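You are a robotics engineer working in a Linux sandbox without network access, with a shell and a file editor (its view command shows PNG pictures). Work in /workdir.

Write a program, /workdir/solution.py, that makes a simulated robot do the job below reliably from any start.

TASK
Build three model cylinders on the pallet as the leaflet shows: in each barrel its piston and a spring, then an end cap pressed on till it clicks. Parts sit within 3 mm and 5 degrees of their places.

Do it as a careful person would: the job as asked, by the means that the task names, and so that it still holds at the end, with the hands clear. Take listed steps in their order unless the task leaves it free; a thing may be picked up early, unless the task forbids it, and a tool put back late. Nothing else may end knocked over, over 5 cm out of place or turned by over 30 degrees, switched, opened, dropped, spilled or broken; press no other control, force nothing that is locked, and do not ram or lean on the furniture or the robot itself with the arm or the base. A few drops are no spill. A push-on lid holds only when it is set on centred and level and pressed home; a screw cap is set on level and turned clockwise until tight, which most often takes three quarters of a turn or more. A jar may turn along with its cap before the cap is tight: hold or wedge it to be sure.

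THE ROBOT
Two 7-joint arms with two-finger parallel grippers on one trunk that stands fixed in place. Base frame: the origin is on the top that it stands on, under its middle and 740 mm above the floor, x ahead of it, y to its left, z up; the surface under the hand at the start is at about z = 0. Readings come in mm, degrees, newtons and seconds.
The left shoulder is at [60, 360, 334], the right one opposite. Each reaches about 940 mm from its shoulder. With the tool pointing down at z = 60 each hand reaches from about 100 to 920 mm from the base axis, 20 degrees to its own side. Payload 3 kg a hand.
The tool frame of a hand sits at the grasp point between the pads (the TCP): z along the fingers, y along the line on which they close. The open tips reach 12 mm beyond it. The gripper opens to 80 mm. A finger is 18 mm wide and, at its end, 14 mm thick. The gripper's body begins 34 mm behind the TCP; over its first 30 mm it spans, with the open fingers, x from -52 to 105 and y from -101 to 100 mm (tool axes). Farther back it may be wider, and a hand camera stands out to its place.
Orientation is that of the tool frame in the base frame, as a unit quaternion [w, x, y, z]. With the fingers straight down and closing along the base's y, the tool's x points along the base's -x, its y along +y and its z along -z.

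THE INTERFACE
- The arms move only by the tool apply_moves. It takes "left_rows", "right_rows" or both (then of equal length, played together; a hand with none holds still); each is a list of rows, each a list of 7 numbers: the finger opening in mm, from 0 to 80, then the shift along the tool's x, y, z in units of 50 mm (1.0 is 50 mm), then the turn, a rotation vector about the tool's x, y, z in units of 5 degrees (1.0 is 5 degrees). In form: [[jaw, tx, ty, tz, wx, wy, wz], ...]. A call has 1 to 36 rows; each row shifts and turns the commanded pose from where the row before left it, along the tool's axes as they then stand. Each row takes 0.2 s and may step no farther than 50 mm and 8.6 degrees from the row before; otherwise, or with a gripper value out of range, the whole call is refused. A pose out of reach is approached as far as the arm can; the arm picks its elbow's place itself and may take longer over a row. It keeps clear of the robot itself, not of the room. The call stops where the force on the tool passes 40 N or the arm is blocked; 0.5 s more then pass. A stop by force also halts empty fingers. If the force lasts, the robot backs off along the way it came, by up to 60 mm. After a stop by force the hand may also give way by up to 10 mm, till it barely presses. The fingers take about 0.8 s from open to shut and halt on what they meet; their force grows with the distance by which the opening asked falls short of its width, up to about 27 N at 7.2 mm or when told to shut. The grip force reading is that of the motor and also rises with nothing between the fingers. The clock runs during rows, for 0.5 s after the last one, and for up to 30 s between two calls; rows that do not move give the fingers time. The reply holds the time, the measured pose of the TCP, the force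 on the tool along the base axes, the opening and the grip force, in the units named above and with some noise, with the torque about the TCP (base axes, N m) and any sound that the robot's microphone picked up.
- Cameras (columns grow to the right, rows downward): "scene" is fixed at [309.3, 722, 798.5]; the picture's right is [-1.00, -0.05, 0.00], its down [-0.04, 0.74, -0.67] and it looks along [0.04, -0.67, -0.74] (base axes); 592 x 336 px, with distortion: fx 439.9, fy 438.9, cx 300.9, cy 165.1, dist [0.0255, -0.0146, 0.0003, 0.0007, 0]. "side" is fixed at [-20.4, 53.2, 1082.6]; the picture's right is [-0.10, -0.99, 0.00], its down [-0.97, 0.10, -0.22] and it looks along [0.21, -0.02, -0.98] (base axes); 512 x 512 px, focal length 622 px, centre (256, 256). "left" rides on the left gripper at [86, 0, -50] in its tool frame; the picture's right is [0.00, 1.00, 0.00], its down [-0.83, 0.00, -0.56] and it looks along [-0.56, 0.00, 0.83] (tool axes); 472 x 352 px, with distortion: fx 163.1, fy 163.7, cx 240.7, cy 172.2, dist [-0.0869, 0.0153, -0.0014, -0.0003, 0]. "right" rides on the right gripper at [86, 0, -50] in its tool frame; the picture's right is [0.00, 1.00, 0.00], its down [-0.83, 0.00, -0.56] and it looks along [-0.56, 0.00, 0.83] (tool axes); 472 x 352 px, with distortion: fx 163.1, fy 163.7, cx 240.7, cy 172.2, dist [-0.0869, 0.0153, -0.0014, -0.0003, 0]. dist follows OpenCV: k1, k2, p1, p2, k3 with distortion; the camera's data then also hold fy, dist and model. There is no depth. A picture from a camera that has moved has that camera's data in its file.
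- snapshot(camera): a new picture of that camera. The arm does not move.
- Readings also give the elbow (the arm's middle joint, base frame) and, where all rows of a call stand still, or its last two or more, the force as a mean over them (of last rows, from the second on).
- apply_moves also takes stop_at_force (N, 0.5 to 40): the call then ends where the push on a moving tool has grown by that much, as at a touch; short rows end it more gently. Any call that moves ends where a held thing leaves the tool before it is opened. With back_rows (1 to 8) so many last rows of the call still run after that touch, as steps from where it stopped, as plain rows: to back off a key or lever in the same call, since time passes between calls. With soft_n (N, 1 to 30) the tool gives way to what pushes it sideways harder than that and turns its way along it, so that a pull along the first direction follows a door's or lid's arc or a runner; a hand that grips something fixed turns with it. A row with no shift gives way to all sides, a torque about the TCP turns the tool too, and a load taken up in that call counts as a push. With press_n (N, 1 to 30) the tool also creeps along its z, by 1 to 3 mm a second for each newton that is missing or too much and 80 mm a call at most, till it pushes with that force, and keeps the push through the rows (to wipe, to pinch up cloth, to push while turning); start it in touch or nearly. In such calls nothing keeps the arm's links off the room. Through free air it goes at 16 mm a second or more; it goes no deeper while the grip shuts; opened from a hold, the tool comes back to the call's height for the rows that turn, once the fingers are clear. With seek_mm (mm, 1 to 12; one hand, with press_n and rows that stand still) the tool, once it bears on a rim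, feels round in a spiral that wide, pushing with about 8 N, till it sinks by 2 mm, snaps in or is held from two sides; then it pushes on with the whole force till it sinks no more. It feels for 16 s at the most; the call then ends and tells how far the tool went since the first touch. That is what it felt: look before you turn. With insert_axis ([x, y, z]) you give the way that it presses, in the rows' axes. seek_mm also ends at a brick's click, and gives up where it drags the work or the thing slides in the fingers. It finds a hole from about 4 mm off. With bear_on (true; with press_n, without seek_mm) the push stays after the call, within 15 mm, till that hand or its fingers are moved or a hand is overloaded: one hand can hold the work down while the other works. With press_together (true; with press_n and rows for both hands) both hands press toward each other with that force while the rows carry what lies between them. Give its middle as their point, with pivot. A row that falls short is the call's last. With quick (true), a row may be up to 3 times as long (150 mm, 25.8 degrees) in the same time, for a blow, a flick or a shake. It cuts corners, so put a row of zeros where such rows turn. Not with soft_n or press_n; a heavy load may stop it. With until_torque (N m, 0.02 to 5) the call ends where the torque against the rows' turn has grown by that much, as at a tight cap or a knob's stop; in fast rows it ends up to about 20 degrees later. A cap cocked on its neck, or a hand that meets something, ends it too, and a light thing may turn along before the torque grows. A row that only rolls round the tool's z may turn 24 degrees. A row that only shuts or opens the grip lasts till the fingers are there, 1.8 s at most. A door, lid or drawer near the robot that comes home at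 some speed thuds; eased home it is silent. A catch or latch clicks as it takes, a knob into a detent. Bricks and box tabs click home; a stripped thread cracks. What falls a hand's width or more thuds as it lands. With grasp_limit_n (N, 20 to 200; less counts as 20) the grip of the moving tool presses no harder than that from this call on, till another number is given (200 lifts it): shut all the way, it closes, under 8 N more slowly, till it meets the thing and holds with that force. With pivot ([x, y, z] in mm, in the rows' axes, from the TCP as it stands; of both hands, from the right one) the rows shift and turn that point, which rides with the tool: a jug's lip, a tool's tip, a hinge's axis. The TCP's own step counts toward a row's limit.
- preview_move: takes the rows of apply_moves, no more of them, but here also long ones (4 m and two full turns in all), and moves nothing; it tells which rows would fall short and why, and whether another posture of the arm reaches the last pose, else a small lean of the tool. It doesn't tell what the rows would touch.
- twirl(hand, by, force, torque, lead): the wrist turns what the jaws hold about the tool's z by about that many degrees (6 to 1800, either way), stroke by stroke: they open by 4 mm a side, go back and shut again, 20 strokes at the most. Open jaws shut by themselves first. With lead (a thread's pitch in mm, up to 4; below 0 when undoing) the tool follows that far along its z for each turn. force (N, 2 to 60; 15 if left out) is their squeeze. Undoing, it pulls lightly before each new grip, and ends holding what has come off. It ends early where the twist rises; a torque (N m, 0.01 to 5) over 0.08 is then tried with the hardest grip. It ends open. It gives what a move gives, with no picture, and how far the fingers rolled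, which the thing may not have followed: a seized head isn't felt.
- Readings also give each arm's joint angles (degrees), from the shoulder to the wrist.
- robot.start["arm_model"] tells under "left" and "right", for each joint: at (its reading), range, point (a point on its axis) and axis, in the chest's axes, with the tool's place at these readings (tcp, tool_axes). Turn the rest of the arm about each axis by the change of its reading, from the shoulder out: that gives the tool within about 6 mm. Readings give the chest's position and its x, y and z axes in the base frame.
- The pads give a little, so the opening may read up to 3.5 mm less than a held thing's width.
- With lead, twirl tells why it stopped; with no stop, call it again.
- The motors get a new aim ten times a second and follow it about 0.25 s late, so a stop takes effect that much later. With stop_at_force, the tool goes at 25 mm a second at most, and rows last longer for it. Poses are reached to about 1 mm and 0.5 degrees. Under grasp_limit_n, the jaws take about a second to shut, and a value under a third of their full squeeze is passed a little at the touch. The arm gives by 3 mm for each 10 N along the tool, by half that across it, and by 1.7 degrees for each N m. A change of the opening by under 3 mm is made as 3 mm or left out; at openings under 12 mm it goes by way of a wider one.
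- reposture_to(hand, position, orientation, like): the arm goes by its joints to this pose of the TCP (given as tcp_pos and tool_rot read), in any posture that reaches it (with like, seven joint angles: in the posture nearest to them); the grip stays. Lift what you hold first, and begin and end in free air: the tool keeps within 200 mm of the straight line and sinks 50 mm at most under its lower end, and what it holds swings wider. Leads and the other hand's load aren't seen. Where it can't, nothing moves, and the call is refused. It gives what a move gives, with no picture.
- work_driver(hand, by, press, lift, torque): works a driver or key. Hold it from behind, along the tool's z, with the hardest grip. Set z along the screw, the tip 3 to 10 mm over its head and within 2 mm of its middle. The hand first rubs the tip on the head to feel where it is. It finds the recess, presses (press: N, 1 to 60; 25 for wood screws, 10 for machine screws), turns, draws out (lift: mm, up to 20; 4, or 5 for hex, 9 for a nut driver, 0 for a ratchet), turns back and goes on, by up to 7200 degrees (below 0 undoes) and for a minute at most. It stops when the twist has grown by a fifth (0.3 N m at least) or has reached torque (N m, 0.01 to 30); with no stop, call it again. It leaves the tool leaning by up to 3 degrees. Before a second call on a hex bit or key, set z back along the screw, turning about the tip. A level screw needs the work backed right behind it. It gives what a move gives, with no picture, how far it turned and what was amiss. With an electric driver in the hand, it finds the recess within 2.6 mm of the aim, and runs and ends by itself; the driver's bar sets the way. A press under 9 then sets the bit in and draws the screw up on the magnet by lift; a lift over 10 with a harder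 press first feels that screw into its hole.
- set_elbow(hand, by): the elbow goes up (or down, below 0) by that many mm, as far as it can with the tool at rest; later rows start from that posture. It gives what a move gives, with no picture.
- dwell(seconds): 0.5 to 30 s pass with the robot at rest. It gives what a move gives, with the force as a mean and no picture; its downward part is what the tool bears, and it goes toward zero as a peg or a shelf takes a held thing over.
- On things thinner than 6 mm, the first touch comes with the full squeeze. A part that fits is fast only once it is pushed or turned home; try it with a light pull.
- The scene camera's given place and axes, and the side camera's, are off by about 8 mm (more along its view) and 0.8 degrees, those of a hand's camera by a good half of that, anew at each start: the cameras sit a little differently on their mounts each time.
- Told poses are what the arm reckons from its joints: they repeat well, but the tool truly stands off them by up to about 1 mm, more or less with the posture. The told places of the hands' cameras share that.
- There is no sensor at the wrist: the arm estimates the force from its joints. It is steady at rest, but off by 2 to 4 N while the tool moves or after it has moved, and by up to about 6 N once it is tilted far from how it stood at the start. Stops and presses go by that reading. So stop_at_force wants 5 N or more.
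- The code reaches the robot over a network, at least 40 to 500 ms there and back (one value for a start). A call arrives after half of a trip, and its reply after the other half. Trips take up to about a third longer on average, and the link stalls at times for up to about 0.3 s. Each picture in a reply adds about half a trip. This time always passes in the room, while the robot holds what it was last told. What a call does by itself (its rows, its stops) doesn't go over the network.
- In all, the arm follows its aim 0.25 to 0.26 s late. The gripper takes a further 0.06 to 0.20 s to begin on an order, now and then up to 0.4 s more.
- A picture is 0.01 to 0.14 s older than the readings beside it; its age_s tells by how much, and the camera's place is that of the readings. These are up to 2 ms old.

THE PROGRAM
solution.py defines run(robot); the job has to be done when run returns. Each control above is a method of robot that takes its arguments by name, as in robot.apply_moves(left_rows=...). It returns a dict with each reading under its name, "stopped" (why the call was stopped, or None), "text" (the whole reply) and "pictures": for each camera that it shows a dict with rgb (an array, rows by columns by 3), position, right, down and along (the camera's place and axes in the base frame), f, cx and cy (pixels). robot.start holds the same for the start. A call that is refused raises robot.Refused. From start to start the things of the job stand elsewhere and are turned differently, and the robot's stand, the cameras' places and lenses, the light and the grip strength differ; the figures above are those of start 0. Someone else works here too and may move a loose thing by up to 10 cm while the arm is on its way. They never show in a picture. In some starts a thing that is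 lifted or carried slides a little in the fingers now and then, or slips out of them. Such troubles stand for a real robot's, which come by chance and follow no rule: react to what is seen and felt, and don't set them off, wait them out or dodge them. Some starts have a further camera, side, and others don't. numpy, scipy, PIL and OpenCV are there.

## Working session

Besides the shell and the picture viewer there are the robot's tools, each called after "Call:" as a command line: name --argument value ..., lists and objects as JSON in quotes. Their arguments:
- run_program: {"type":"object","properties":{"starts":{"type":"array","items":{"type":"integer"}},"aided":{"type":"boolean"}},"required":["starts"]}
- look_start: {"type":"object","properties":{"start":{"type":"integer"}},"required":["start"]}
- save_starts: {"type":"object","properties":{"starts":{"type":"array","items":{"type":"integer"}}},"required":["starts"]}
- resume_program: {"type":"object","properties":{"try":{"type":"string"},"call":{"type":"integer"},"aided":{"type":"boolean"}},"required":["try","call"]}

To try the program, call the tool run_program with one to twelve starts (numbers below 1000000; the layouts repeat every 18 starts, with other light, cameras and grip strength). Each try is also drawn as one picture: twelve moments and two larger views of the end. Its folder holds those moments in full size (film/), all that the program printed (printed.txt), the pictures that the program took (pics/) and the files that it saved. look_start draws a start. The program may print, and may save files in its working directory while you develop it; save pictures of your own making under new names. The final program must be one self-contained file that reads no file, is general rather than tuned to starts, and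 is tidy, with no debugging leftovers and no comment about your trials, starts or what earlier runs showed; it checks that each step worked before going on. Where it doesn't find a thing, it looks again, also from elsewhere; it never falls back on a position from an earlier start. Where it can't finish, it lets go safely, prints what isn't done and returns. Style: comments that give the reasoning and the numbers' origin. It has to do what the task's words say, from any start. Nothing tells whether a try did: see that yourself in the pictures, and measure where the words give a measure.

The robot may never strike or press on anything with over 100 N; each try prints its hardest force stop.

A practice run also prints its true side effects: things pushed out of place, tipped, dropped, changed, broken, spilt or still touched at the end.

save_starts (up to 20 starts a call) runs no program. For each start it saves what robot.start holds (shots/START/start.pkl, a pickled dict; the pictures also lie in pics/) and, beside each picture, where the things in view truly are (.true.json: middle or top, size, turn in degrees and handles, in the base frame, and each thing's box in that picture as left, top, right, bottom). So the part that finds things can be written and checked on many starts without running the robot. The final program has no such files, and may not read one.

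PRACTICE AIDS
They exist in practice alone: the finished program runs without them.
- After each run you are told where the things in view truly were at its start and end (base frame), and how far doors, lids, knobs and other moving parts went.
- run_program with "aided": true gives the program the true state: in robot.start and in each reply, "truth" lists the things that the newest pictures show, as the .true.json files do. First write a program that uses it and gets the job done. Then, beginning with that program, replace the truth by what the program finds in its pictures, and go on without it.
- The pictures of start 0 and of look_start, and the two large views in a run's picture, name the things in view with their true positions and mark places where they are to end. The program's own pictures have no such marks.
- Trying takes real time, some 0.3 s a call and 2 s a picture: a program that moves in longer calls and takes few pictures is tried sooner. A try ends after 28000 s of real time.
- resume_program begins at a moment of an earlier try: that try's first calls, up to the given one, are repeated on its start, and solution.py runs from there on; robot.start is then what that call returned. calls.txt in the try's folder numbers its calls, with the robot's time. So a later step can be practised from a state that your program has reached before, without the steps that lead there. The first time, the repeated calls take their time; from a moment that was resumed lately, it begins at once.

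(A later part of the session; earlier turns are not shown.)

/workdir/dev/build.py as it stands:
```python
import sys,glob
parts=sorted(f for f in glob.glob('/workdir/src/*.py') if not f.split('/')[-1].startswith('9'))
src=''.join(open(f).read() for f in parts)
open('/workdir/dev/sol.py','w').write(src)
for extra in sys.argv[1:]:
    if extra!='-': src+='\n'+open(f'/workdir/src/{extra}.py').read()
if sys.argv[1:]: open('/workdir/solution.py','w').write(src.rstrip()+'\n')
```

```bash
cd /workdir && sed -n 380,730p src/20_vision.py; python3 dev/build.py 90_log; ls runs | tail -3
```

```text
    core = np.vstack([part.ring((radius + part.shape.bore) / 2, height, 8)[0]
                      for radius, bottom, top in part.shape.stack
                      for height in (top - 1, (bottom + top) / 2)])
    beside = Part(part.kind, flat(part.middle) + UP * part.lowest).ring(36, 0, 24)[0]
    tints = []
    for view in views:
        pixels = [view.project(points) for points in (core, beside)]
        colours = [sample(view.rgb, each)[view.shows(each)] for each in pixels]
        if min(map(len, colours)) >= 8:
            inner, outer = (np.median(np.log(each + 10), axis=0) for each in colours)
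            tints.append(inner - outer)
    return np.median(tints, axis=0) if tints else None


def fit_part(views, part, spread, axes=np.eye(3)):
    """The part, shifted along and turned about `axes` to lie on the edges."""
    outlines = {view: part_outline(part, view.eye, 1.5) for view in views}

    def motion(by):
        rot = turn_by(axes @ by[3:])
        return rot, part.middle + axes @ by[:3] - rot @ part.middle

    def pixels_for(view, by):
        rot, shift = motion(by)
        return view.project(outlines[view] @ rot.T + shift)

    return part.moved(*motion(refine(views, pixels_for, spread, (3, 2, 2))[0]))


def resting_spread(part):
    """How far a part at rest may be off: sideways, and in the way that it points."""
    return [3, 3, 0.1, 0, 0, 10 * part.lying]


def resting_axes(shape, yaws=range(0, 360, 15)):
    """The ways that a part can rest on something level."""
    # A piston's rod slopes down from the disc's edge to its own end.
    slope = (12.3 - 5) / 36 if shape is PISTON else 0
    lying = [unit(turn_by(UP * yaw) @ [1, 0, -slope]) for yaw in yaws]
    return [UP, *lying] + [-UP] * (shape is not PISTON)


def off_colour(colour, kind):
    """The doubt that a colour casts. Shadow and glare change brightness more than hue."""
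    miss = colour - TINTS[kind]
    return 0.8 * np.sum((miss - 0.7 * miss.mean()) ** 2)


def outline_score(views, part, within):
    return best_shift(views, lambda view: part_outline(part, view.eye, 1.5),
                      square(within, 1), 0.8)[0]


def close_merit(views, part):
    """The outline's score, raised by a colour that is the part's and not the table's."""
    colour = tint(views, part)
    if colour is None:
        return 0.0
    telling = min(off_colour(np.zeros(3), part.kind), 0.35)
    return outline_score(views, part, 0) + telling - off_colour(colour, part.kind)


def identify(views, spot, kinds, axes_for):
    """(merit, Part) for the likeliest of the kinds at rest within 15 mm of the spot."""
    views = [view for view in views if view.shows(view.project(spot + 10 * UP))]
    best = (0.0, None)
    for shape in dict.fromkeys(SHAPE_OF[kind] for kind in kinds if views):
        alike = [kind for kind in kinds if SHAPE_OF[kind] is shape]
        tried = []
        for axis in axes_for(shape):
            part = Part(alike[0], spot, axis).resting_at(spot)
            score, shift = best_shift(views, lambda view: part_outline(part, view.eye, 4),
                                      square(15, 2), 0.8)
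            tried.append((score, part.foot + shift, axis))
        score, foot, axis = max(tried, key=first)
        colour = tint(views, Part(alike[0], foot, axis)) if score > best[0] else None
        for kind in alike * (colour is not None):
            merit = score - off_colour(colour, kind)
            if merit > best[0]:
                best = (merit, Part(kind, foot, axis))
    return best


def busy_spots(views, room):
    """Places on the free table where nearly every picture shows edges.

    A thing covers its own place from all sides, and others from some only.
    """
    across = np.arange(-810, 810, 3.0)
    places = np.stack(np.meshgrid(np.arange(-40, 660, 3.0), across, 8.0), -1)[:, :, 0]
    seen = []
    for view in views:
        pixels = view.project(places)
        busy = sample(blurred(np.linalg.norm(view.grain, axis=2), 2.5), pixels)
        seen.append(np.where(view.shows(pixels), busy, np.inf))
    count = np.isfinite(seen).sum(0)
    fused = np.take_along_axis(np.sort(seen, axis=0), count[None] // 4, 0)[0]
    fused = blurred(np.where(count > 0, fused, 0).astype(np.float32), 1.5)
    # The table's sides, 480 mm off or more, are busy all along.
    sides = across[(np.median(fused, axis=1) > 0.25) & (np.abs(across) > 470)]
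    fused[(across < sides[sides < 0].max(initial=-810) + 12)
          | (across > sides[sides > 0].min(initial=810) - 12)] = 0
    peaks = places[(fused == ndimage.maximum_filter(fused, 9)) & (fused > 0.25)]
    return [flat(spot) for spot in peaks if room.is_table(spot)]


def pallet_spots(pallet):
    """Places where a dropped part may rest: the pallet's top, plate and pockets."""
    top = lattice((-42, -66, PALLET_TOP), (84, 0, 0), (0, 132, 0), spacing=30)
    ledges = lattice((-40, -88, PLATE_TOP), (80, 0, 0), (0, 176, 0), spacing=30)
    pockets = [(*pocket, SEAT[BARREL]) for pocket in POCKETS]
    return pallet.place(np.vstack([top, ledges[np.abs(ledges[:, 1]) > 80], pockets]))


def mask_fixed(views, room):
    for view in views:
        view.mask(room.leaflet.place(LEAFLET_CORNERS))
        for part in room.built():
            view.mask(part.hull()[::3])


class Scan:
    """Pictures of the whole table, in which the loose parts are sought.

    The pallet's own edges can pass for almost any part that lies on or beside
    it. So such readings rest on `fresh` edges only, which the first pictures
    from the same places lack.
    """

    def __init__(self, views, room):
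        mask_fixed(views, room)
        self.views, self.room = views, room
        self.fresh = [view.since(old) for view in views for old in room.first_views
                      if view.repeats(old)]

    def nearest_views(self, point):
        showing = [view for view in self.views if view.shows(view.project(point))]
        return sorted(showing, key=lambda view: np.linalg.norm(view.eye - point))[:6]

    def bears_out(self, part):
        return part.standing and part.lowest < 5 or outline_score(self.fresh, part, 1) > NEW

    def table_places(self, views):
        views = [view.without(self.room.pallet.place(PALLET_CORNERS)) for view in views]
        return [(spot, views) for spot in busy_spots(views, self.room)]

    def likely(self, places, kinds, axes_for, least):
        room = self.room

        def is_open(point, berth):
            return all(np.linalg.norm(point - part.middle) > berth
                       for part in room.loose + room.built())

        readings = [(*identify(views, spot, kinds, axes_for), views)
                    for spot, views in places if is_open(spot + 10 * UP, 24)]
        for merit, part, views in sorted(readings, key=first, reverse=True):
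            if (merit > least and part.kind in room.missing() and is_open(part.middle, 18)
                    and (part.lowest > 5 or room.is_table(part.middle))):
                yield fit_part(views, part, resting_spread(part))

    def candidates(self):
        """Readings of the parts that `room.loose` lacks, while the caller fills it.

        First come those that clearly stand on the table, then those that have
        fallen or are on the pallet, then the faint ones.
        """
        room, on_table = self.room, self.table_places(self.views)
        # At first all kinds are tried, lest a part be taken for one that's missing.
        yield from self.likely(on_table, list(SHAPE_OF), lambda _: [UP], FOUND)
        if room.missing() and self.fresh:
            places = self.table_places(self.fresh)
            places += [(spot, self.fresh) for spot in pallet_spots(room.pallet)]
            yield from self.likely(places, list(room.missing()), resting_axes, WORTH_A_LOOK)
        yield from self.likely(on_table, list(room.missing()), lambda _: [UP], WORTH_A_LOOK)


def all_axes():
    """Directions all round, about 15 degrees apart."""
    heights = np.linspace(-1, 1, 180)
    turns = np.arange(180) * np.pi * (3 - np.sqrt(5))     # the golden angle
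    across = np.sqrt(1 - heights ** 2)
    return np.c_[across * np.cos(turns), across * np.sin(turns), heights]


def tones_round(view, middle, radii):
    """Log brightness on level circles, as an array (radius, direction)."""
    pixels = view.project(middle + np.multiply.outer(radii, COMPASS))
    return np.log(sample(view.smooth, pixels).mean(-1) + 10)


def is_inverted(views, part):
    """Whether a barrel shows no bore, or a cap its spigot, 10 to 15 mm off the axis.

    Across that band a cap's tone varies by 0.03 on top and 0.11 underneath,
    a barrel's by over 0.4 on top and by under 0.13 underneath.
    """
    top = part.middle + UP * part.height / 2
    tones = np.hstack([tones_round(view, top, np.arange(10.5, 15.1, 0.5)) for view in views])
    relief = np.median(np.ptp(tones, axis=0))
    return relief > 0.06 if part.shape is CAP else relief < 0.27 and part.shape is BARREL


def groove_depth(views, barrel):
    """How dark a lying barrel is 27 mm from its foot: 0.03 or more at its groove, else 0."""
    heights = np.arange(24.25, 29.8, 0.25)[:, None, None]
    tones = []
    for view in views:
        points, out = barrel.ring(18, 0, 32)
        facing = points[out @ unit(view.eye - barrel.middle) > 0.6]
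        pixels = view.project(facing + heights * barrel.axis)
        tones.append(np.log(sample(view.rgb, pixels).mean(-1) + 10))
    tones = np.hstack(tones)
    return np.median(np.minimum(tones[:-12], tones[12:]) - tones[6:-6], axis=1).max()


def shoulder_lead(views, cap):
    """How far a lying cap's blue outline is shifted toward its top at its
    sides, against its middle. The spigot makes that 1.25 mm."""
    view = min(views, key=lambda view: abs(unit(view.eye - cap.middle) @ cap.axis))
    along = np.arange(-10, 10.1, 0.25)
    across = np.outer([-15, -8, 8, 15], unit(np.cross(cap.axis, view.eye - cap.middle)))
    pixels = view.project(cap.middle + across[:, None] + np.outer(along, cap.axis))
    blueness = np.log(sample(view.rgb, pixels) + 10) @ [-1, 0, 1]
    inside = np.clip((blueness - blueness.min()) / (np.ptp(blueness) + 1e-6) - 0.2, 1e-6, 0.4)
    return (inside @ along / inside.sum(1)) @ [0.5, -0.5, -0.5, 0.5]


def right_way_round(views, part):
    """A lying barrel or cap has nearly the same outline either way round,
    so its groove or its spigot has to tell."""
    twin = Part(part.kind, part.foot + part.height * part.axis, -part.axis)
    mark = groove_depth if part.shape is BARREL else shoulder_lead
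    return max((part, twin), key=lambda part: mark(views, part))


def spring_axis(views, middle):
    """The way that a spring points, which its outline hardly tells.

    Standing, it shows a bright coil round a dark bore. Lying, it is striped.
    """
    tones = np.hstack([tones_round(view, middle, [2.0, 7.7]) for view in views])
    if np.median(tones[1] - tones[0]) > 0.25:     # 0.5 or more standing, about 0 lying
        return UP
    patch = (middle + 6 * UP + square(4, 0.5)).reshape(17, 17, 3)
    slopes = np.hstack([np.reshape(np.gradient(sample(view.rgb, view.project(patch)).sum(2)), (2, -1))
                        for view in views])
    return flat(np.linalg.eigh(slopes @ slopes.T)[1][:, 1])


def recognise(views, guess, room, is_credible):
    """The part that close pictures show near the guess, in any attitude; or None."""
    def best_among(axes, levels, spread_for):
        spot = flat(guess.middle)
        shifts = np.vstack([square(12, 2) + UP * level for level in levels])
        tried = []
        for axis in axes:
            part = Part(guess.kind, spot, axis).resting_at(spot)
            score, shift = best_shift(views, lambda view: part_outline(part, view.eye, 4),
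                                      shifts, 2.0)
            tried.append((score, part.moved(np.eye(3), shift)))
        tried.sort(key=first, reverse=True)
        fits = [fit_part(views, part, spread_for(part)) for _, part in tried[:8]]
        return max(((close_merit(views, part) * is_credible(part), part) for part in fits),
                   key=first)

    mask_fixed(views, room)
    merit, part = best_among(resting_axes(guess.shape), [guess.lowest], resting_spread)
    others = room.obstacles(but=[guess])
    if (np.linalg.norm(others[:, :3] - guess.middle, axis=1) - others[:, 3]).min() < 30:
        # It may lean on something. With that much freedom, the fit has to be clearly better.
        levels = SEAT[BARREL] * (guess.lowest > 30) + np.array([0, 7, 14])
        free_merit, free = best_among(all_axes(), levels, lambda _: [3, 3, 3, 10, 10, 10])
        if free_merit > merit + 0.15:
            merit, part = free_merit, free
    if merit < CONFIRMED:
        return None
    axis = part.axis
    views = [view for view in views if view.shows(view.project(part.middle))] or views
    if part.shape is SPRING:
        axis = spring_axis(views, part.middle)
    elif part.lying and part.shape is not PISTON:
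        return right_way_round(views, part)
    elif not part.lying and part.standing == is_inverted(views, part):
        axis = -axis
    return Part(part.kind, part.middle - axis * part.height / 2, axis)


def sight_part(views, part):
    """The part as close pictures show it, or None if it isn't in the last one.

    If it has moved, the earlier pictures are out of date.
    """
    score, shift = best_shift(views[-1:], lambda view: part_outline(part, view.eye, 1.5),
                              square(10, 1), 1.0)
    part = part.moved(np.eye(3), shift)
    if score < STILL_THERE and close_merit(views[-1:], part) < CONFIRMED:
        return None
    return fit_part(views[-1:] if np.linalg.norm(shift) > 2.5 else views, part, resting_spread(part))


def sight_held(view, held):
    """The held part in the tool frame, as the picture shows it.

    One picture can't tell a shift toward the camera's side from one along
    the fingers, so a slide is taken to be downward, as weight would make it.
    The pads centre the part; what it seems off between them is the camera's
    error, which is kept, because it is in the sighting of the target too.
    """
    part = held.moved(view.tool_rot, view.tool_pos)
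    drops = np.arange(-8, 12.1, 0.5)[:, None] * -UP
    score, shift = best_shift([view], lambda _: part_outline(part, view.eye, 1.5), drops, 1.0)
    axes = np.array([np.cross(view.tool_rot[:, 1], UP), view.tool_rot[:, 1], UP]).T
    # A rim in the background can beat the part's own by up to 0.1.
    slid = part.moved(np.eye(3), shift * (score > outline_score([view], part, 1) + 0.12))
    # The fit itself scatters by up to 4 degrees and 1.5 mm; less isn't believed.
    seen = fit_part([view], slid, [0.05, 1, 2, 0, 3, 0], axes)
    if seen.axis @ part.axis > np.cos(np.radians(4)):
        moved = fit_part([view], slid, [0.05, 1, 2, 0, 0, 0], axes).foot - part.foot
        seen = part.moved(np.eye(3), moved if abs(moved[2]) > 1.5 else flat(moved))
    return seen.moved(view.tool_rot.T, -view.tool_rot.T @ view.tool_pos)


def sight_pocket(view, pallet, site):
    """The middle of an empty pocket, from its rim and the pallet's edges near it."""
    outline = pallet_outline()
    near = np.linalg.norm(outline[:, 0, :2] - site.offset, axis=1) < 50
    strokes = pallet.place(outline[near])
    shift, _ = refine([view], lambda view, by: view.project(strokes + flat(by)), [1, 1], (3, 2, 2))
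    return pallet.place([*site.offset, 0]) + flat(shift)


def seated_score(view, part):
    """The edge score of the uppermost rims. A spring's are too much like the
    bore's, so for it this tells how bright its top coil is against both sides."""
    if part.shape is SPRING:
        tones = tones_round(view, part.foot + 16.4 * UP, np.arange(5.75, 10.8, 0.25))
        ridges = tones[3:-3] - np.maximum(tones[:-6], tones[6:])
        return np.percentile(ridges.max(0), 70)
    rims = [ring_strokes(part, radius, height, 24) for radius, height in part.shape.rims
            if height > part.height - 2]
    return best_shift([view], lambda _: np.vstack(rims), square(2, 0.5), 0.8)[0]


def shows_seated(view, part):
    """Whether the part's top is seen where it belongs, from above."""
    return seated_score(view, part) > SEATED[part.shape]
023_start46
023_start47
023_start53
```

Call:
run_program --starts '[48,49,50,51,52,54,55]' --aided true

```text
start 48: the program ran to its end; ended at 696 s after 541 calls; force stops 0; side effects: none; picture: runs/024_start48/film.png
truly, at the start (base frame, mm): red cylinder barrel middle [174.0, 140.0, 16.0], turned 30.0 degrees; brass rod piston middle [155.0, 25.0, 22.0], turned -100.0 degrees; return spring middle [333.0, 143.0, 9.0], turned 56.0 degrees; black cylinder barrel middle [396.0, -102.0, 16.0], turned -24.0 degrees; nylon rod piston middle [383.0, -373.0, 22.0], turned -172.0 degrees; return spring middle [245.0, 217.0, 9.0], turned 98.0 degrees; silver cylinder barrel middle [396.0, -225.0, 16.0], turned 22.0 degrees; brass rod piston middle [461.0, -248.0, 22.0], turned 70.0 degrees; return spring middle [334.0, -224.0, 9.0], turned -38.0 degrees; cylinder end cap middle [162.0, 222.0, 6.0],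 turned 120.0 degrees; cylinder end cap middle [318.0, 401.0, 6.0], turned 111.0 degrees; cylinder end cap middle [116.0, -84.0, 6.0], turned 160.0 degrees; leaflet middle [580.0, 39.0, 133.0], turned -96.0 degrees; build pallet middle [290.0, -20.0, 30.0], turned -90.0 degrees
truly, at the end (base frame, mm): red cylinder barrel middle [262.0, 34.0, 63.0], turned 5.0 degrees; brass rod piston middle [318.0, -74.0, 73.0], turned 131.0 degrees; return spring middle [319.0, -74.0, 68.0], turned 89.0 degrees; black cylinder barrel middle [261.0, -72.0, 63.0], turned 21.0 degrees; nylon rod piston middle [261.0, -72.0, 73.0], turned -128.0 degrees; return spring middle [263.0, 34.0, 68.0], turned 93.0 degrees; silver cylinder barrel middle [318.0, -74.0, 63.0], turned 34.0 degrees; brass rod piston middle [262.0, 34.0, 73.0], turned 105.0 degrees; return spring middle [260.0, -71.0, 68.0], turned -32.0 degrees; cylinder end cap middle [262.0, -72.0, 84.0], turned -156.0 degrees; cylinder end cap middle [262.0, 34.0, 84.0], turned 106.0 degrees; cylinder end cap middle [318.0, -74.0, 83.0], turned -19.0 degrees

start 49: the program ran to its end; ended at 1147 s after 763 calls; force stops 1, the hardest at 42 N; side effects: none; picture: runs/024_start49/film.png
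truly, at the start (base frame, mm): red cylinder barrel middle [402.0, 47.0, 16.0], turned 48.0 degrees; brass rod piston middle [391.0, 147.0, 22.0], turned 27.0 degrees; return spring middle [237.0, 192.0, 9.0], turned -104.0 degrees; black cylinder barrel middle [378.0, -259.0, 16.0], turned -171.0 degrees; nylon rod piston middle [425.0, -76.0, 22.0], turned 22.0 degrees; return spring middle [119.0, 215.0, 9.0], turned -148.0 degrees; silver cylinder barrel middle [352.0, -450.0, 16.0], turned -42.0 degrees; brass rod piston middle [119.0, -36.0, 22.0], turned 50.0 degrees; return spring middle [189.0, -100.0, 9.0], turned 42.0 degrees; cylinder end cap middle [345.0, 226.0, 6.0], turned 79.0 degrees; cylinder end cap middle [323.0, 316.0, 6.0], turned -161.0 degrees; cylinder end cap middle [197.0, -374.0, 6.0], turned -4.0 degrees; leaflet middle [576.0, -82.0, 133.0], turned -88.0 degrees; build pallet middle [290.0, -20.0, 30.0], turned -90.0 degrees
truly, at the end (base frame, mm): red cylinder barrel middle [262.0, 34.0, 63.0], turned 5.0 degrees; brass rod piston middle [262.0, 34.0, 73.0], turned 3.0 degrees; return spring middle [261.0, 34.0, 68.0], turned -101.0 degrees; black cylinder barrel middle [262.0, -72.0, 63.0], turned -176.0 degrees; nylon rod piston middle [263.0, -72.0, 73.0], turned 37.0 degrees; return spring middle [263.0, -72.0, 68.0], turned 168.0 degrees; silver cylinder barrel middle [320.0, -73.0, 63.0], turned -1.0 degrees; brass rod piston middle [320.0, -72.0, 73.0], turned 26.0 degrees; return spring middle [321.0, -72.0, 68.0], turned -22.0 degrees; cylinder end cap middle [262.0, 34.0, 83.0], turned 86.0 degrees; cylinder end cap middle [263.0, -72.0, 84.0], turned 178.0 degrees; cylinder end cap middle [320.0, -73.0, 83.0],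 turned 160.0 degrees

start 50: the program ran to its end; ended at 1150 s after 879 calls; force stops 0; side effects: none; picture: runs/024_start50/film.png
truly, at the start (base frame, mm): red cylinder barrel middle [139.0, 86.0, 16.0], turned 14.0 degrees; brass rod piston middle [397.0, 95.0, 22.0], turned -6.0 degrees; return spring middle [102.0, 183.0, 9.0], turned -52.0 degrees; black cylinder barrel middle [95.0, -223.0, 16.0], turned -155.0 degrees; nylon rod piston middle [315.0, -144.0, 22.0], turned -149.0 degrees; return spring middle [219.0, 311.0, 9.0], turned -158.0 degrees; silver cylinder barrel middle [412.0, -20.0, 16.0], turned -66.0 degrees; brass rod piston middle [449.0, -113.0, 22.0], turned 128.0 degrees; return spring middle [433.0, -208.0, 9.0], turned -25.0 degrees; cylinder end cap middle [383.0, 220.0, 6.0], turned -97.0 degrees; cylinder end cap middle [333.0, 358.0, 6.0], turned 112.0 degrees; cylinder end cap middle [271.0, -49.0, 6.0], turned -27.0 degrees; leaflet middle [576.0, 203.0, 133.0], turned -86.0 degrees; build pallet middle [290.0, 130.0, 30.0], turned -90.0 degrees
truly, at the end (base frame, mm): red cylinder barrel middle [260.0, 183.0, 63.0], turned -142.0 degrees; brass rod piston middle [317.0, 76.0, 73.0], turned -74.0 degrees; return spring middle [260.0, 78.0, 68.0], turned 22.0 degrees; black cylinder barrel middle [260.0, 78.0, 63.0], turned 170.0 degrees; nylon rod piston middle [259.0, 78.0, 73.0], turned -151.0 degrees; return spring middle [316.0, 76.0, 68.0], turned 110.0 degrees; silver cylinder barrel middle [317.0, 76.0, 63.0], turned -31.0 degrees; brass rod piston middle [260.0, 182.0, 73.0], turned 150.0 degrees; return spring middle [259.0, 182.0, 68.0], turned -1.0 degrees; cylinder end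 cap middle [317.0, 76.0, 83.0], turned 104.0 degrees; cylinder end cap middle [260.0, 78.0, 83.0], turned 93.0 degrees; cylinder end cap middle [260.0, 182.0, 84.0], turned -31.0 degrees
truly, parts that move: brown spares box inner wall turns from 90 (shut) to 0 (open) degrees: -0 at the start, -0 to -0 on the way, -0 at the end; brown spares box wall top turns from 90 (shut) to 0 (open) degrees: -0 at the start, -0 to -0 on the way, -0 at the end

start 51: the program ran to its end; ended at 917 s after 736 calls; force stops 0; side effects: none; picture: runs/024_start51/film.png
truly, at the start (base frame, mm): red cylinder barrel middle [192.0, 231.0, 16.0], turned 47.0 degrees; brass rod piston middle [148.0, 5.0, 22.0], turned 60.0 degrees; return spring middle [207.0, 99.0, 9.0], turned 114.0 degrees; black cylinder barrel middle [184.0, -256.0, 16.0], turned 127.0 degrees; nylon rod piston middle [383.0, -171.0, 22.0], turned 127.0 degrees; return spring middle [219.0, 425.0, 9.0], turned -168.0 degrees; silver cylinder barrel middle [345.0, -240.0, 16.0], turned 177.0 degrees; brass rod piston middle [235.0, -182.0, 22.0], turned 160.0 degrees; return spring middle [349.0, -331.0, 9.0], turned 126.0 degrees; cylinder end cap middle [212.0, 160.0, 6.0], turned -4.0 degrees; cylinder end cap middle [383.0, 398.0, 6.0], turned -84.0 degrees; cylinder end cap middle [280.0, -452.0, 6.0], turned 178.0 degrees; leaflet middle [588.0, -62.0, 133.0], turned -86.0 degrees; build pallet middle [290.0, -20.0, 30.0], turned -90.0 degrees
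truly, at the end (base frame, mm): red cylinder barrel middle [261.0, 33.0, 63.0], turned 2.0 degrees; brass rod piston middle [319.0, -72.0, 73.0], turned -151.0 degrees; return spring middle [261.0, -73.0, 68.0], turned 175.0 degrees; black cylinder barrel middle [262.0, -74.0, 63.0], turned -158.0 degrees; nylon rod piston middle [262.0, -74.0, 73.0], turned 113.0 degrees; return spring middle [319.0, -72.0, 68.0], turned 113.0 degrees; silver cylinder barrel middle [319.0, -72.0, 63.0], turned -178.0 degrees; brass rod piston middle [261.0, 34.0, 73.0], turned 176.0 degrees; return spring middle [260.0, 33.0, 68.0], turned 131.0 degrees; cylinder end cap middle [261.0, 33.0, 83.0], turned -7.0 degrees; cylinder end cap middle [262.0, -73.0, 84.0], turned -113.0 degrees; cylinder end cap middle [319.0, -72.0, 84.0], turned -109.0 degrees

start 52: the program ran to its end; ended at 956 s after 718 calls; force stops 0; side effects: none; picture: runs/024_start52/film.png
truly, at the start (base frame, mm): red cylinder barrel middle [348.0, 151.0, 16.0], turned 147.0 degrees; brass rod piston middle [181.0, 36.0, 22.0], turned -141.0 degrees; return spring middle [419.0, 210.0, 9.0], turned -53.0 degrees; black cylinder barrel middle [398.0, -152.0, 16.0], turned -47.0 degrees; nylon rod piston middle [415.0, -82.0, 22.0], turned 13.0 degrees; return spring middle [359.0, 211.0, 9.0], turned -36.0 degrees; silver cylinder barrel middle [275.0, -331.0, 16.0], turned -52.0 degrees; brass rod piston middle [201.0, -139.0, 22.0], turned -98.0 degrees; return spring middle [385.0, -381.0, 9.0], turned -44.0 degrees; cylinder end cap middle [150.0, 215.0, 6.0], turned 11.0 degrees; cylinder end cap middle [300.0, 329.0, 6.0], turned -70.0 degrees; cylinder end cap middle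 [330.0, -230.0, 6.0], turned 96.0 degrees; leaflet middle [553.0, -150.0, 133.0], turned -91.0 degrees; build pallet middle [290.0, -20.0, 30.0], turned -90.0 degrees
truly, at the end (base frame, mm): red cylinder barrel middle [259.0, 34.0, 63.0], turned 152.0 degrees; brass rod piston middle [317.0, -72.0, 73.0], turned -155.0 degrees; return spring middle [259.0, 35.0, 68.0], turned -75.0 degrees; black cylinder barrel middle [261.0, -73.0, 63.0], turned 1.0 degrees; nylon rod piston middle [261.0, -73.0, 73.0], turned -23.0 degrees; return spring middle [261.0, -73.0, 68.0], turned -69.0 degrees; silver cylinder barrel middle [318.0, -72.0, 63.0], turned -46.0 degrees; brass rod piston middle [259.0, 34.0, 73.0], turned -55.0 degrees; return spring middle [316.0, -71.0, 68.0], turned -14.0 degrees; cylinder end cap middle [317.0, -72.0, 84.0], turned 46.0 degrees; cylinder end cap middle [259.0, 35.0, 84.0], turned -77.0 degrees; cylinder end cap middle [261.0, -73.0, 84.0], turned 115.0 degrees

start 54: the program ran to its end; ended at 660 s after 494 calls; force stops 0; side effects: none; picture: runs/024_start54/film.png
truly, at the start (base frame, mm): red cylinder barrel middle [352.0, 194.0, 16.0], turned -28.0 degrees; brass rod piston middle [152.0, 79.0, 22.0], turned -88.0 degrees; return spring middle [456.0, -8.0, 9.0], turned -105.0 degrees; black cylinder barrel middle [287.0, -225.0, 16.0], turned 101.0 degrees; nylon rod piston middle [233.0, -152.0, 22.0], turned 80.0 degrees; return spring middle [273.0, 263.0, 9.0], turned 6.0 degrees; silver cylinder barrel middle [130.0, -97.0, 16.0], turned 4.0 degrees; brass rod piston middle [147.0, -180.0, 22.0], turned 136.0 degrees; return spring middle [415.0, -90.0, 9.0], turned -43.0 degrees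; cylinder end cap middle [423.0, 274.0, 6.0], turned -162.0 degrees; cylinder end cap middle [352.0, 331.0, 6.0], turned 85.0 degrees; cylinder end cap middle [411.0, -269.0, 6.0], turned -165.0 degrees; leaflet middle [593.0, 108.0, 133.0], turned -93.0 degrees; build pallet middle [290.0, 30.0, 30.0], turned -90.0 degrees
truly, at the end (base frame, mm): red cylinder barrel middle [261.0, 84.0, 63.0], turned -23.0 degrees; brass rod piston middle [320.0, -24.0, 73.0], turned 80.0 degrees; return spring middle [320.0, -24.0, 68.0], turned -65.0 degrees; black cylinder barrel middle [262.0, -23.0, 63.0], turned 106.0 degrees; nylon rod piston middle [262.0, -23.0, 73.0], turned 85.0 degrees; return spring middle [262.0, -23.0, 68.0], turned 1.0 degrees; silver cylinder barrel middle [320.0, -24.0, 63.0], turned 160.0 degrees; brass rod piston middle [261.0, 84.0, 73.0], turned 166.0 degrees; return spring middle [262.0, 84.0, 68.0], turned -7.0 degrees; cylinder end cap middle [262.0, -23.0, 83.0], turned 177.0 degrees; cylinder end cap middle [320.0, -24.0, 83.0], turned 65.0 degrees; cylinder end cap middle [261.0, 84.0, 83.0], turned -129.0 degrees

start 55: the program ran to its end; ended at 1201 s after 699 calls; force stops 0; side effects: none; picture: runs/024_start55/film.png
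truly, at the start (base frame, mm): red cylinder barrel middle [267.0, 322.0, 16.0], turned 79.0 degrees; brass rod piston middle [140.0, 212.0, 22.0], turned 147.0 degrees; return spring middle [373.0, 343.0, 9.0], turned -103.0 degrees; black cylinder barrel middle [90.0, -179.0, 16.0], turned -128.0 degrees; nylon rod piston middle [163.0, -48.0, 22.0], turned -31.0 degrees; return spring middle [276.0, 505.0, 9.0], turned -55.0 degrees; silver cylinder barrel middle [148.0, -111.0, 16.0], turned 3.0 degrees; brass rod piston middle [342.0, -116.0, 22.0], turned 173.0 degrees; cylinder end cap middle [377.0, 153.0, 6.0], turned 65.0 degrees; cylinder end cap middle [295.0, 438.0, 6.0], turned -4.0 degrees; cylinder end cap middle [104.0, -48.0, 6.0], turned 171.0 degrees; leaflet middle [560.0, 45.0, 133.0], turned -92.0 degrees; build pallet middle [240.0, 80.0, 30.0], turned -90.0 degrees
truly, at the end (base frame, mm): red cylinder barrel middle [210.0, 134.0, 63.0], turned 73.0 degrees; return spring middle [210.0, 28.0, 68.0], turned -135.0 degrees; black cylinder barrel middle [211.0, 28.0, 63.0], turned -114.0 degrees; nylon rod piston middle [211.0, 28.0, 73.0], turned 93.0 degrees; return spring middle [211.0, 134.0, 68.0], turned -111.0 degrees; silver cylinder barrel middle [269.0, 28.0, 63.0], turned 49.0 degrees; cylinder end cap middle [210.0, 134.0, 83.0], turned 59.0 degrees; cylinder end cap middle [211.0, 28.0, 83.0], turned 78.0 degrees; cylinder end cap middle [269.0, 28.0, 83.0], turned 162.0 degrees
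```

```bash
cd /workdir; for s in 48 49 50 51 52 54 55; do echo == $s; cat runs/024_start$s/printed.txt | head -5; grep -E 'EVENT|put_down|STEP real|examine' runs/024_start$s/log.txt | cut -c1-190; done
```

```text
== 48
[278] EVENT slid brass piston [-2.3  0.2  0.5] [ 0.1 -0.  -1. ] err [ 0.9  0.7 -1.7] tilt 0
[541] STEP real 1120.15 cpu 64.89
== 49
[132] EVENT unseen red barrel [402.2  46.4  16. ] err [ 1.2 56.4 -0. ] tilt 0
[188]    look 54 examine
[191]    look 55 examine
[194]    look 56 examine
[197]    look 57 examine
[200]    look 58 examine
[203]    look 59 examine
[206]    look 60 examine
[206] STEP examine red barrel [401.4 -10.5  16.1] [0. 0. 1.] views 54 7 -> [401.8 -10.1  16.1] [-0. -0.  1.] 1.55 err [ 0.8 -0.1  0.1] tilt 0
[351] STEP put_down brass piston -28.93
[360]    look 93 examine
[363]    look 94 examine
[366]    look 95 examine
[369]    look 96 examine
[372]    look 97 examine
[375]    look 98 examine
[378]    look 99 examine
[378] STEP examine brass piston [ 340.  -189.7   22. ] [0. 0. 1.] views 93 7 -> [ 340.8 -190.2   22. ] [0. 0. 1.] 1.37 err [-0.2 -0.2 -0. ] tilt 0
[571] EVENT stopped in row 6 (right hand): the force on the tool passed its limit at 42 N (the reading []
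[611] STEP put_down cap -28.97
[620]    look 138 examine
[623]    look 139 examine
[626]    look 140 examine
[629]    look 141 examine
[632]    look 142 examine
[632] STEP examine cap [ 373.3 -327.6    6. ] [0. 0. 1.] views 138 5 -> [ 372.9 -328.3    6. ] [0. 0. 1.] 1.68 err [ 0.9  0.7 -0. ] tilt 0
[646] EVENT stopped in row 11 (left hand): the held thing left the tool; the commanded pose is now the ['heard: thud']
[646] EVENT lost cap
[646] EVENT recover
[705]    look 162 examine
[708]    look 163 examine
[711]    look 164 examine
[714]    look 165 examine
[717]    look 166 examine
[720]    look 167 examine
[723]    look 168 examine
[723] STEP examine cap [ 395.5 -179.5    5.8] [0. 0. 1.] views 162 7 -> [ 395.3 -179.4    5.9] [0. 0. 1.] 1.78 err [-0.7 -0.4 -0.1] tilt 0
[763] STEP real 1510.92 cpu 111.9
== 50
[180] EVENT stopped in row 16 (left hand): the held thing left the tool; the commanded pose is now the ['heard: thud']
[180] EVENT lost black barrel
[180] EVENT recover
[240]    look 60 examine
[243]    look 61 examine
[246]    look 62 examine
[249]    look 63 examine
[252]    look 64 examine
[255]    look 65 examine
[258]    look 66 examine
[258] STEP examine black barrel [195.5  55.2  16. ] [0. 0. 1.] views 60 7 -> [194.8  54.8  16. ] [-0. -0.  1.] 1.5 err [-1.2 -1.2 -0. ] tilt 0
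[331] EVENT slid brass piston [-0.  -0.2  3.1] [ 0.  0. -1.] err [-0.9 -0.4 -0.3] tilt 0
[362] EVENT slid nylon piston [-1.5  0.   5.8] [ 0.1  0.  -1. ] err [ 0.9  0.4 -3.3] tilt 1
[384] EVENT stopped in row 11 (left hand): the held thing left the tool; the commanded pose is now the ['heard: thud']
[384] EVENT lost brass piston
[384] EVENT recover
[442]    look 110 examine
[445]    look 111 examine
[448]    look 112 examine
[451]    look 113 examine
[451] STEP examine brass piston [433.7  92.    9.2] [ 0.8  0.5 -0.2] views 110 4 -> [433.3  91.7   9.2] [ 0.8  0.5 -0.2] 1.14 err [-0.7 -0.3  0.2] tilt 102
[466] STEP put_down brass piston 116.41
[475]    look 117 examine
[478]    look 118 examine
[481]    look 119 examine
[484]    look 120 examine
[487]    look 121 examine
[490]    look 122 examine
[493]    look 123 examine
[493] STEP examine brass piston [406.7 -51.7   9.3] [-1.   0.  -0.2] views 117 7 -> [403.5 -53.7   9.2] [-1.   0.  -0.2] 0.81 err [-0.5  0.3  0.2] tilt 102
[504] STEP put_down brass piston -53.42
[514]    look 127 examine
[517]    look 128 examine
[520]    look 129 examine
[523]    look 130 examine
[526]    look 131 examine
[529]    look 132 examine
[532]    look 133 examine
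[532] STEP examine brass piston [ 406.7 -120.7   22. ] [0. 0. 1.] views 127 7 -> [ 404.5 -114.    22. ] [0. 0. 1.] 1.53 err [ 0.5 -0.  -0. ] tilt 0
[601] EVENT stopped in row 7 (right hand): the held thing left the tool; the commanded pose is now the ['heard: thud']
[601] EVENT lost spring
[601] EVENT recover
[670]    look 165 examine
[673]    look 166 examine
[681]    look 167 examine
[700]    look 168 examine
[711] STEP examine spring [149.8 181.5   8.5] [0. 0. 1.] views 165 4 -> [150.9 181.3   8.5] [0. 0. 1.] 0.98 err [-0.1 -0.7 -0.5] tilt 0
[879] STEP real 1557.03 cpu 125.08
== 51
[350] EVENT stopped in row 3 (right hand): the held thing left the tool; the commanded pose is now the []
[350] EVENT lost spring
[350] EVENT recover
[418]    look 102 examine
[421]    look 103 examine
[444]    look 104 examine
[447]    look 105 examine
[457] STEP examine spring [238.1 417.8   8.5] [0. 0. 1.] views 102 4 -> [238.3 418.    8.5] [-1.  -0.2  0. ] 0.57 err [ 0.3  1.  -0.5] tilt 0
[468] STEP put_down spring 138.06
[477]    look 109 examine
[480]    look 110 examine
[483]    look 111 examine
[486]    look 112 examine
[489]    look 113 examine
[492]    look 114 examine
[495]    look 115 examine
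[495] STEP examine spring [406.7 327.6   8.4] [-1.  0.  0.] views 109 7 -> [404.  328.7   8.5] [0. 0. 1.] 1.04 err [ 0.   0.7 -0.5] tilt 0
[622] EVENT stopped in row 14 (left hand): the held thing left the tool; the commanded pose is now the ['heard: thud']
[622] EVENT lost cap
[622] EVENT recover
[680]    look 152 examine
[683]    look 153 examine
[686]    look 154 examine
[689]    look 155 examine
[692]    look 156 examine
[695]    look 157 examine
[698]    look 158 examine
[698] STEP examine cap [ 378.8 -196.7    5.9] [0. 0. 1.] views 152 7 -> [ 378.7 -196.5    5.9] [0. 0. 1.] 1.73 err [ 0.7  0.5 -0.1] tilt 0
[736] STEP real 1324.94 cpu 90.64
== 52
[145] EVENT missed red barrel [261.3  34.6  51.9]
[152] EVENT missed red barrel [261.2  35.8  51.6]
[187] EVENT missed black barrel [259.4 -71.1  52.1]
[194] EVENT missed black barrel [260.8 -69.2  53.1]
[198] EVENT missed black barrel [258.4 -71.4  52.6]
[205] EVENT missed black barrel [259.2 -70.   52.2]
[547] EVENT stopped in row 3 (right hand): the held thing left the tool; the commanded pose is now the []
[547] EVENT lost cap
[547] EVENT recover
[617]    look 126 examine
[621]    look 127 examine
[649]    look 128 examine
[653]    look 129 examine
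[663] STEP examine cap [146.6 195.2   6.1] [0. 0. 1.] views 126 4 -> [146.8 195.    6.2] [0. 0. 1.] 1.48 err [-0.2 -0.   0.2] tilt 0
[687] EVENT missed cap [318.2 -71.4  91.5]
[693] EVENT missed cap [320.1 -70.6  92.9]
[718] STEP real 1381.5 cpu 97.38
== 54
[494] STEP real 986.0 cpu 52.03
== 55
[341] EVENT unseen spring [373.9 342.2   8.6] err [ 40.9 -84.8  -0.4] tilt 0
[397]    look 89 examine
[400]    look 90 examine
[403]    look 91 examine
[406]    look 92 examine
[409]    look 93 examine
[412]    look 94 examine
[415]    look 95 examine
[415] STEP examine spring [333.  427.3   8.6] [0. 0. 1.] views 89 7 -> [333.  426.7   8.6] [0. 0. 1.] 0.99 err [ 0.  -0.3 -0.4] tilt 0
[528] EVENT reposture
[612] EVENT reposture
[625] STEP put_down cap 53.11
[634]    look 127 examine
[637]    look 128 examine
[640]    look 129 examine
[643]    look 130 examine
[646]    look 131 examine
[649]    look 132 examine
[652]    look 133 examine
[652] STEP examine cap [240.  -86.2   6. ] [0. 0. 1.] views 127 7 -> [239.6 -86.5   6. ] [0. 0. 1.] 1.79 err [ 0.6  0.5 -0. ] tilt 0
[699] STEP real 1593.43 cpu 128.32
```

View /workdir/runs/024_start55/film.png

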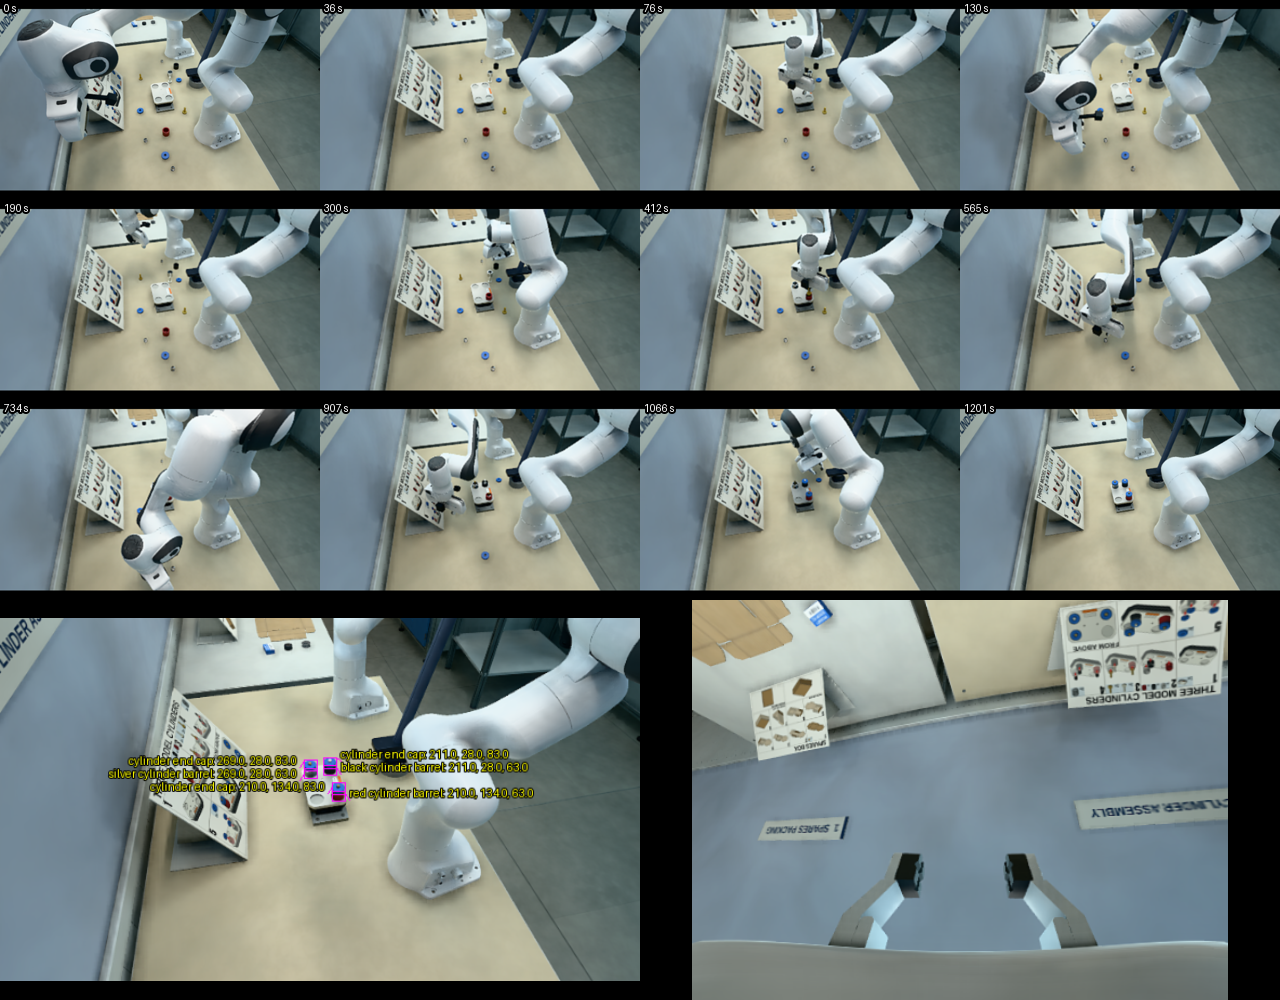

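```bash
cd /workdir && cat dev/L; dev/L 024_start49 563 575 260; echo; grep -E 'camera|leaflet' runs/024_start52/log.txt; dev/L 024_start52 134 162 200
```

```text
#!/bin/bash
# L rundir from to [width]
awk -F'[][]' -v a=$2 -v b=$3 '$2>=a && $2<=b' /workdir/runs/$1/log.txt | grep -v " look " | sed 's/stopped in row/STOP/; s/ (left hand)//; s/ (right hand)//; s/the force on the tool changed by as much as was asked.*/touch/; s/ hand would fall short//; s/   apply//; s/, / /g' | cut -c1-${4:-150}
[564]  r 3 [335.7 -30.3 114.8] F [-3.1 -0.3 0.6] w 46.5 q [8 7 39 150 -11 24 28] t 870.5  
[565] STEP seated cap 1.31 err [-0.8 -0.4 -1.5] tilt 0
[568]  r 4 [261.6 -73.9 96.9] F [-2.0 1.7 1.1] w 46.5 q [9 -1 46 165 2 15 23] t 873.7  
[569]  r 4 [261.0 -73.5 97.1] F [-1.3 0.5 1.1] w 46.5 q [9 -1 46 165 3 15 22] t 875.4  
[570]  r 1 [260.9 -73.5 97.0] F [-1.5 0.4 1.1] w 35.0 q [9 -1 46 165 3 15 22] t 877.2  
[571]  r 6 [261.4 -73.0 96.1] F [-3.3 1.0 7.6] w 35.2 q [8 0 47 165 1 15 24] t 879.3 STOP 6: the force on the tool passed its limit at 42 N (the readings are from after the 
[571] EVENT STOP 6: the force on the tool passed its limit at 42 N (the reading []
[572]  r 1 [261.4 -72.9 96.1] F [-3.3 0.9 7.4] w 35.2 q [8 0 47 165 1 15 24] t 880.4  
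[573]  r 1 [261.4 -73.1 96.0] F [-0.7 1.3 1.3] w 46.2 q [8 0 47 165 1 15 24] t 882.0  
[574]  r 3 [260.4 -72.7 156.0] F [-0.5 0.8 -0.2] w 46.2 q [18 -17 42 164 23 30 8] t 883.5  
[574] STEP clicked

[27] STEP leaflet (array([ 454., -150.,    0.]), -1.0)
[48] STEP camera 7 [ 4.5 -1.1 -1.9 -0.3 -0.5  0.2] [289.3 -19.1   0. ] share 0.94
[73] STEP camera 7 [ 2.   2.6  4.2 -0.6 -0.1 -0.1] [289.8 -20.2   0. ] share 0.96
[73] STEP leaflet (array([ 454.2, -146.9,    0. ]), -1.5)
[134]   sight red barrel [348.2 151.3  -0.2] moved [ 0.7 -0.7 -0.2] err [ 0.2  0.3 -0.2] tilt 0
[135]  r 1 [347.3 152.3 27.0] F [0.4 0.3 2.3] w 34.3 q [48 37 11 116 -15 27 30] t 224.2  
[136]  r 3 [346.7 152.2 96.9] F [0.2 0.3 -1.4] w 34.3 q [46 28 14 119 -12 34 28] t 225.6  
[139]  r 3 [322.8 94.2 150.1] F [1.0 1.7 -0.2] w 34.3 q [41 13 18 132 -7 35 20] t 228.0  
[140]   held red barrel [-0.   1.1 -0. ] [-0. -0. -1.] err [ 0.  -0.  -0.1] tilt 0
[142]  r 4 [259.1 34.9 90.9] F [0.9 -0.2 1.9] w 34.3 q [43 11 18 148 -10 20 26] t 230.4  
[143]   held red barrel [-0.  -0.4  0. ] [-0. -0. -1.] err [-0.4 -0.6 -0.3] tilt 0
[144]  r 3 [259.6 35.1 86.4] F [0.8 0.4 1.2] w 34.3 q [43 12 17 147 -11 20 27] t 232.4  
[145]  r 7 [260.8 35.1 79.1] F [0.9 -0.4 -0.3] w 34.3 q [44 14 16 147 -12 19 27] t 234.5 STOP 7: touch
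[145] EVENT missed red barrel [261.3  34.6  51.9]
[146]  r 2 [260.6 35.1 89.9] F [-0.4 -0.4 -0.6] w 34.3 q [43 12 18 147 -10 20 26] t 235.7  
[147]   held red barrel [-0.   0.7 -0. ] [-0.  0. -1.] err [ 0.6  0.1 -0.3] tilt 0
[148]  r 3 [260.4 35.3 86.9] F [0.3 1.0 1.5] w 34.3 q [43 12 17 147 -10 20 26] t 237.7  
[149]  r 3 [261.5 36.4 86.6] F [-0.1 0.4 1.0] w 34.3 q [43 12 17 147 -11 20 26] t 239.2  
[150]  r 3 [260.8 35.2 86.6] F [1.8 0.2 1.3] w 34.3 q [43 12 17 147 -11 20 26] t 240.7  
[151]  r 3 [261.0 36.1 86.6] F [0.4 0.6 1.2] w 34.3 q [43 12 17 147 -11 20 27] t 242.2  
[152]  r 7 [261.2 35.8 78.8] F [1.4 -0.1 1.5] w 34.3 q [43 14 16 147 -12 19 27] t 244.2 STOP 6: touch
[152] EVENT missed red barrel [261.2  35.8  51.6]
[153]  r 2 [260.8 36.0 90.3] F [0.3 0.2 -0.6] w 34.3 q [43 12 18 147 -10 21 26] t 245.4  
[154]   held red barrel [-0.  -0.3 -0. ] [-0. -0. -1.] err [ 0.  -0.2  0.1] tilt 0
[155]  r 3 [258.4 33.5 86.4] F [1.3 0.5 1.6] w 34.3 q [43 12 17 148 -11 20 27] t 247.3  
[156]  r 4 [258.4 34.3 86.8] F [2.0 1.0 2.0] w 34.3 q [43 12 17 148 -11 20 27] t 249.0  
[157]  r 3 [258.9 33.2 86.7] F [0.2 -0.5 1.2] w 34.3 q [43 12 18 148 -11 20 27] t 250.5  
[158]  r 3 [259.1 34.5 86.3] F [0.5 -0.3 0.7] w 34.3 q [43 12 17 148 -11 20 27] t 252.1  
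[159]  r 7 [259.5 34.2 74.3] F [0.9 0.0 2.9] w 34.3 q [44 14 16 147 -13 18 28] t 254.5 STOP 7: touch
[159]   lowered red barrel [259.7  34.   47.1]
[160]  r 1 [259.5 34.1 74.2] F [0.8 0.0 2.3] w 46.4 q [44 14 16 147 -13 18 28] t 255.7  
[161]  r 3 [258.8 33.6 134.0] F [1.4 0.3 -0.7] w 46.4 q [41 4 21 148 -3 27 21] t 257.1  
```

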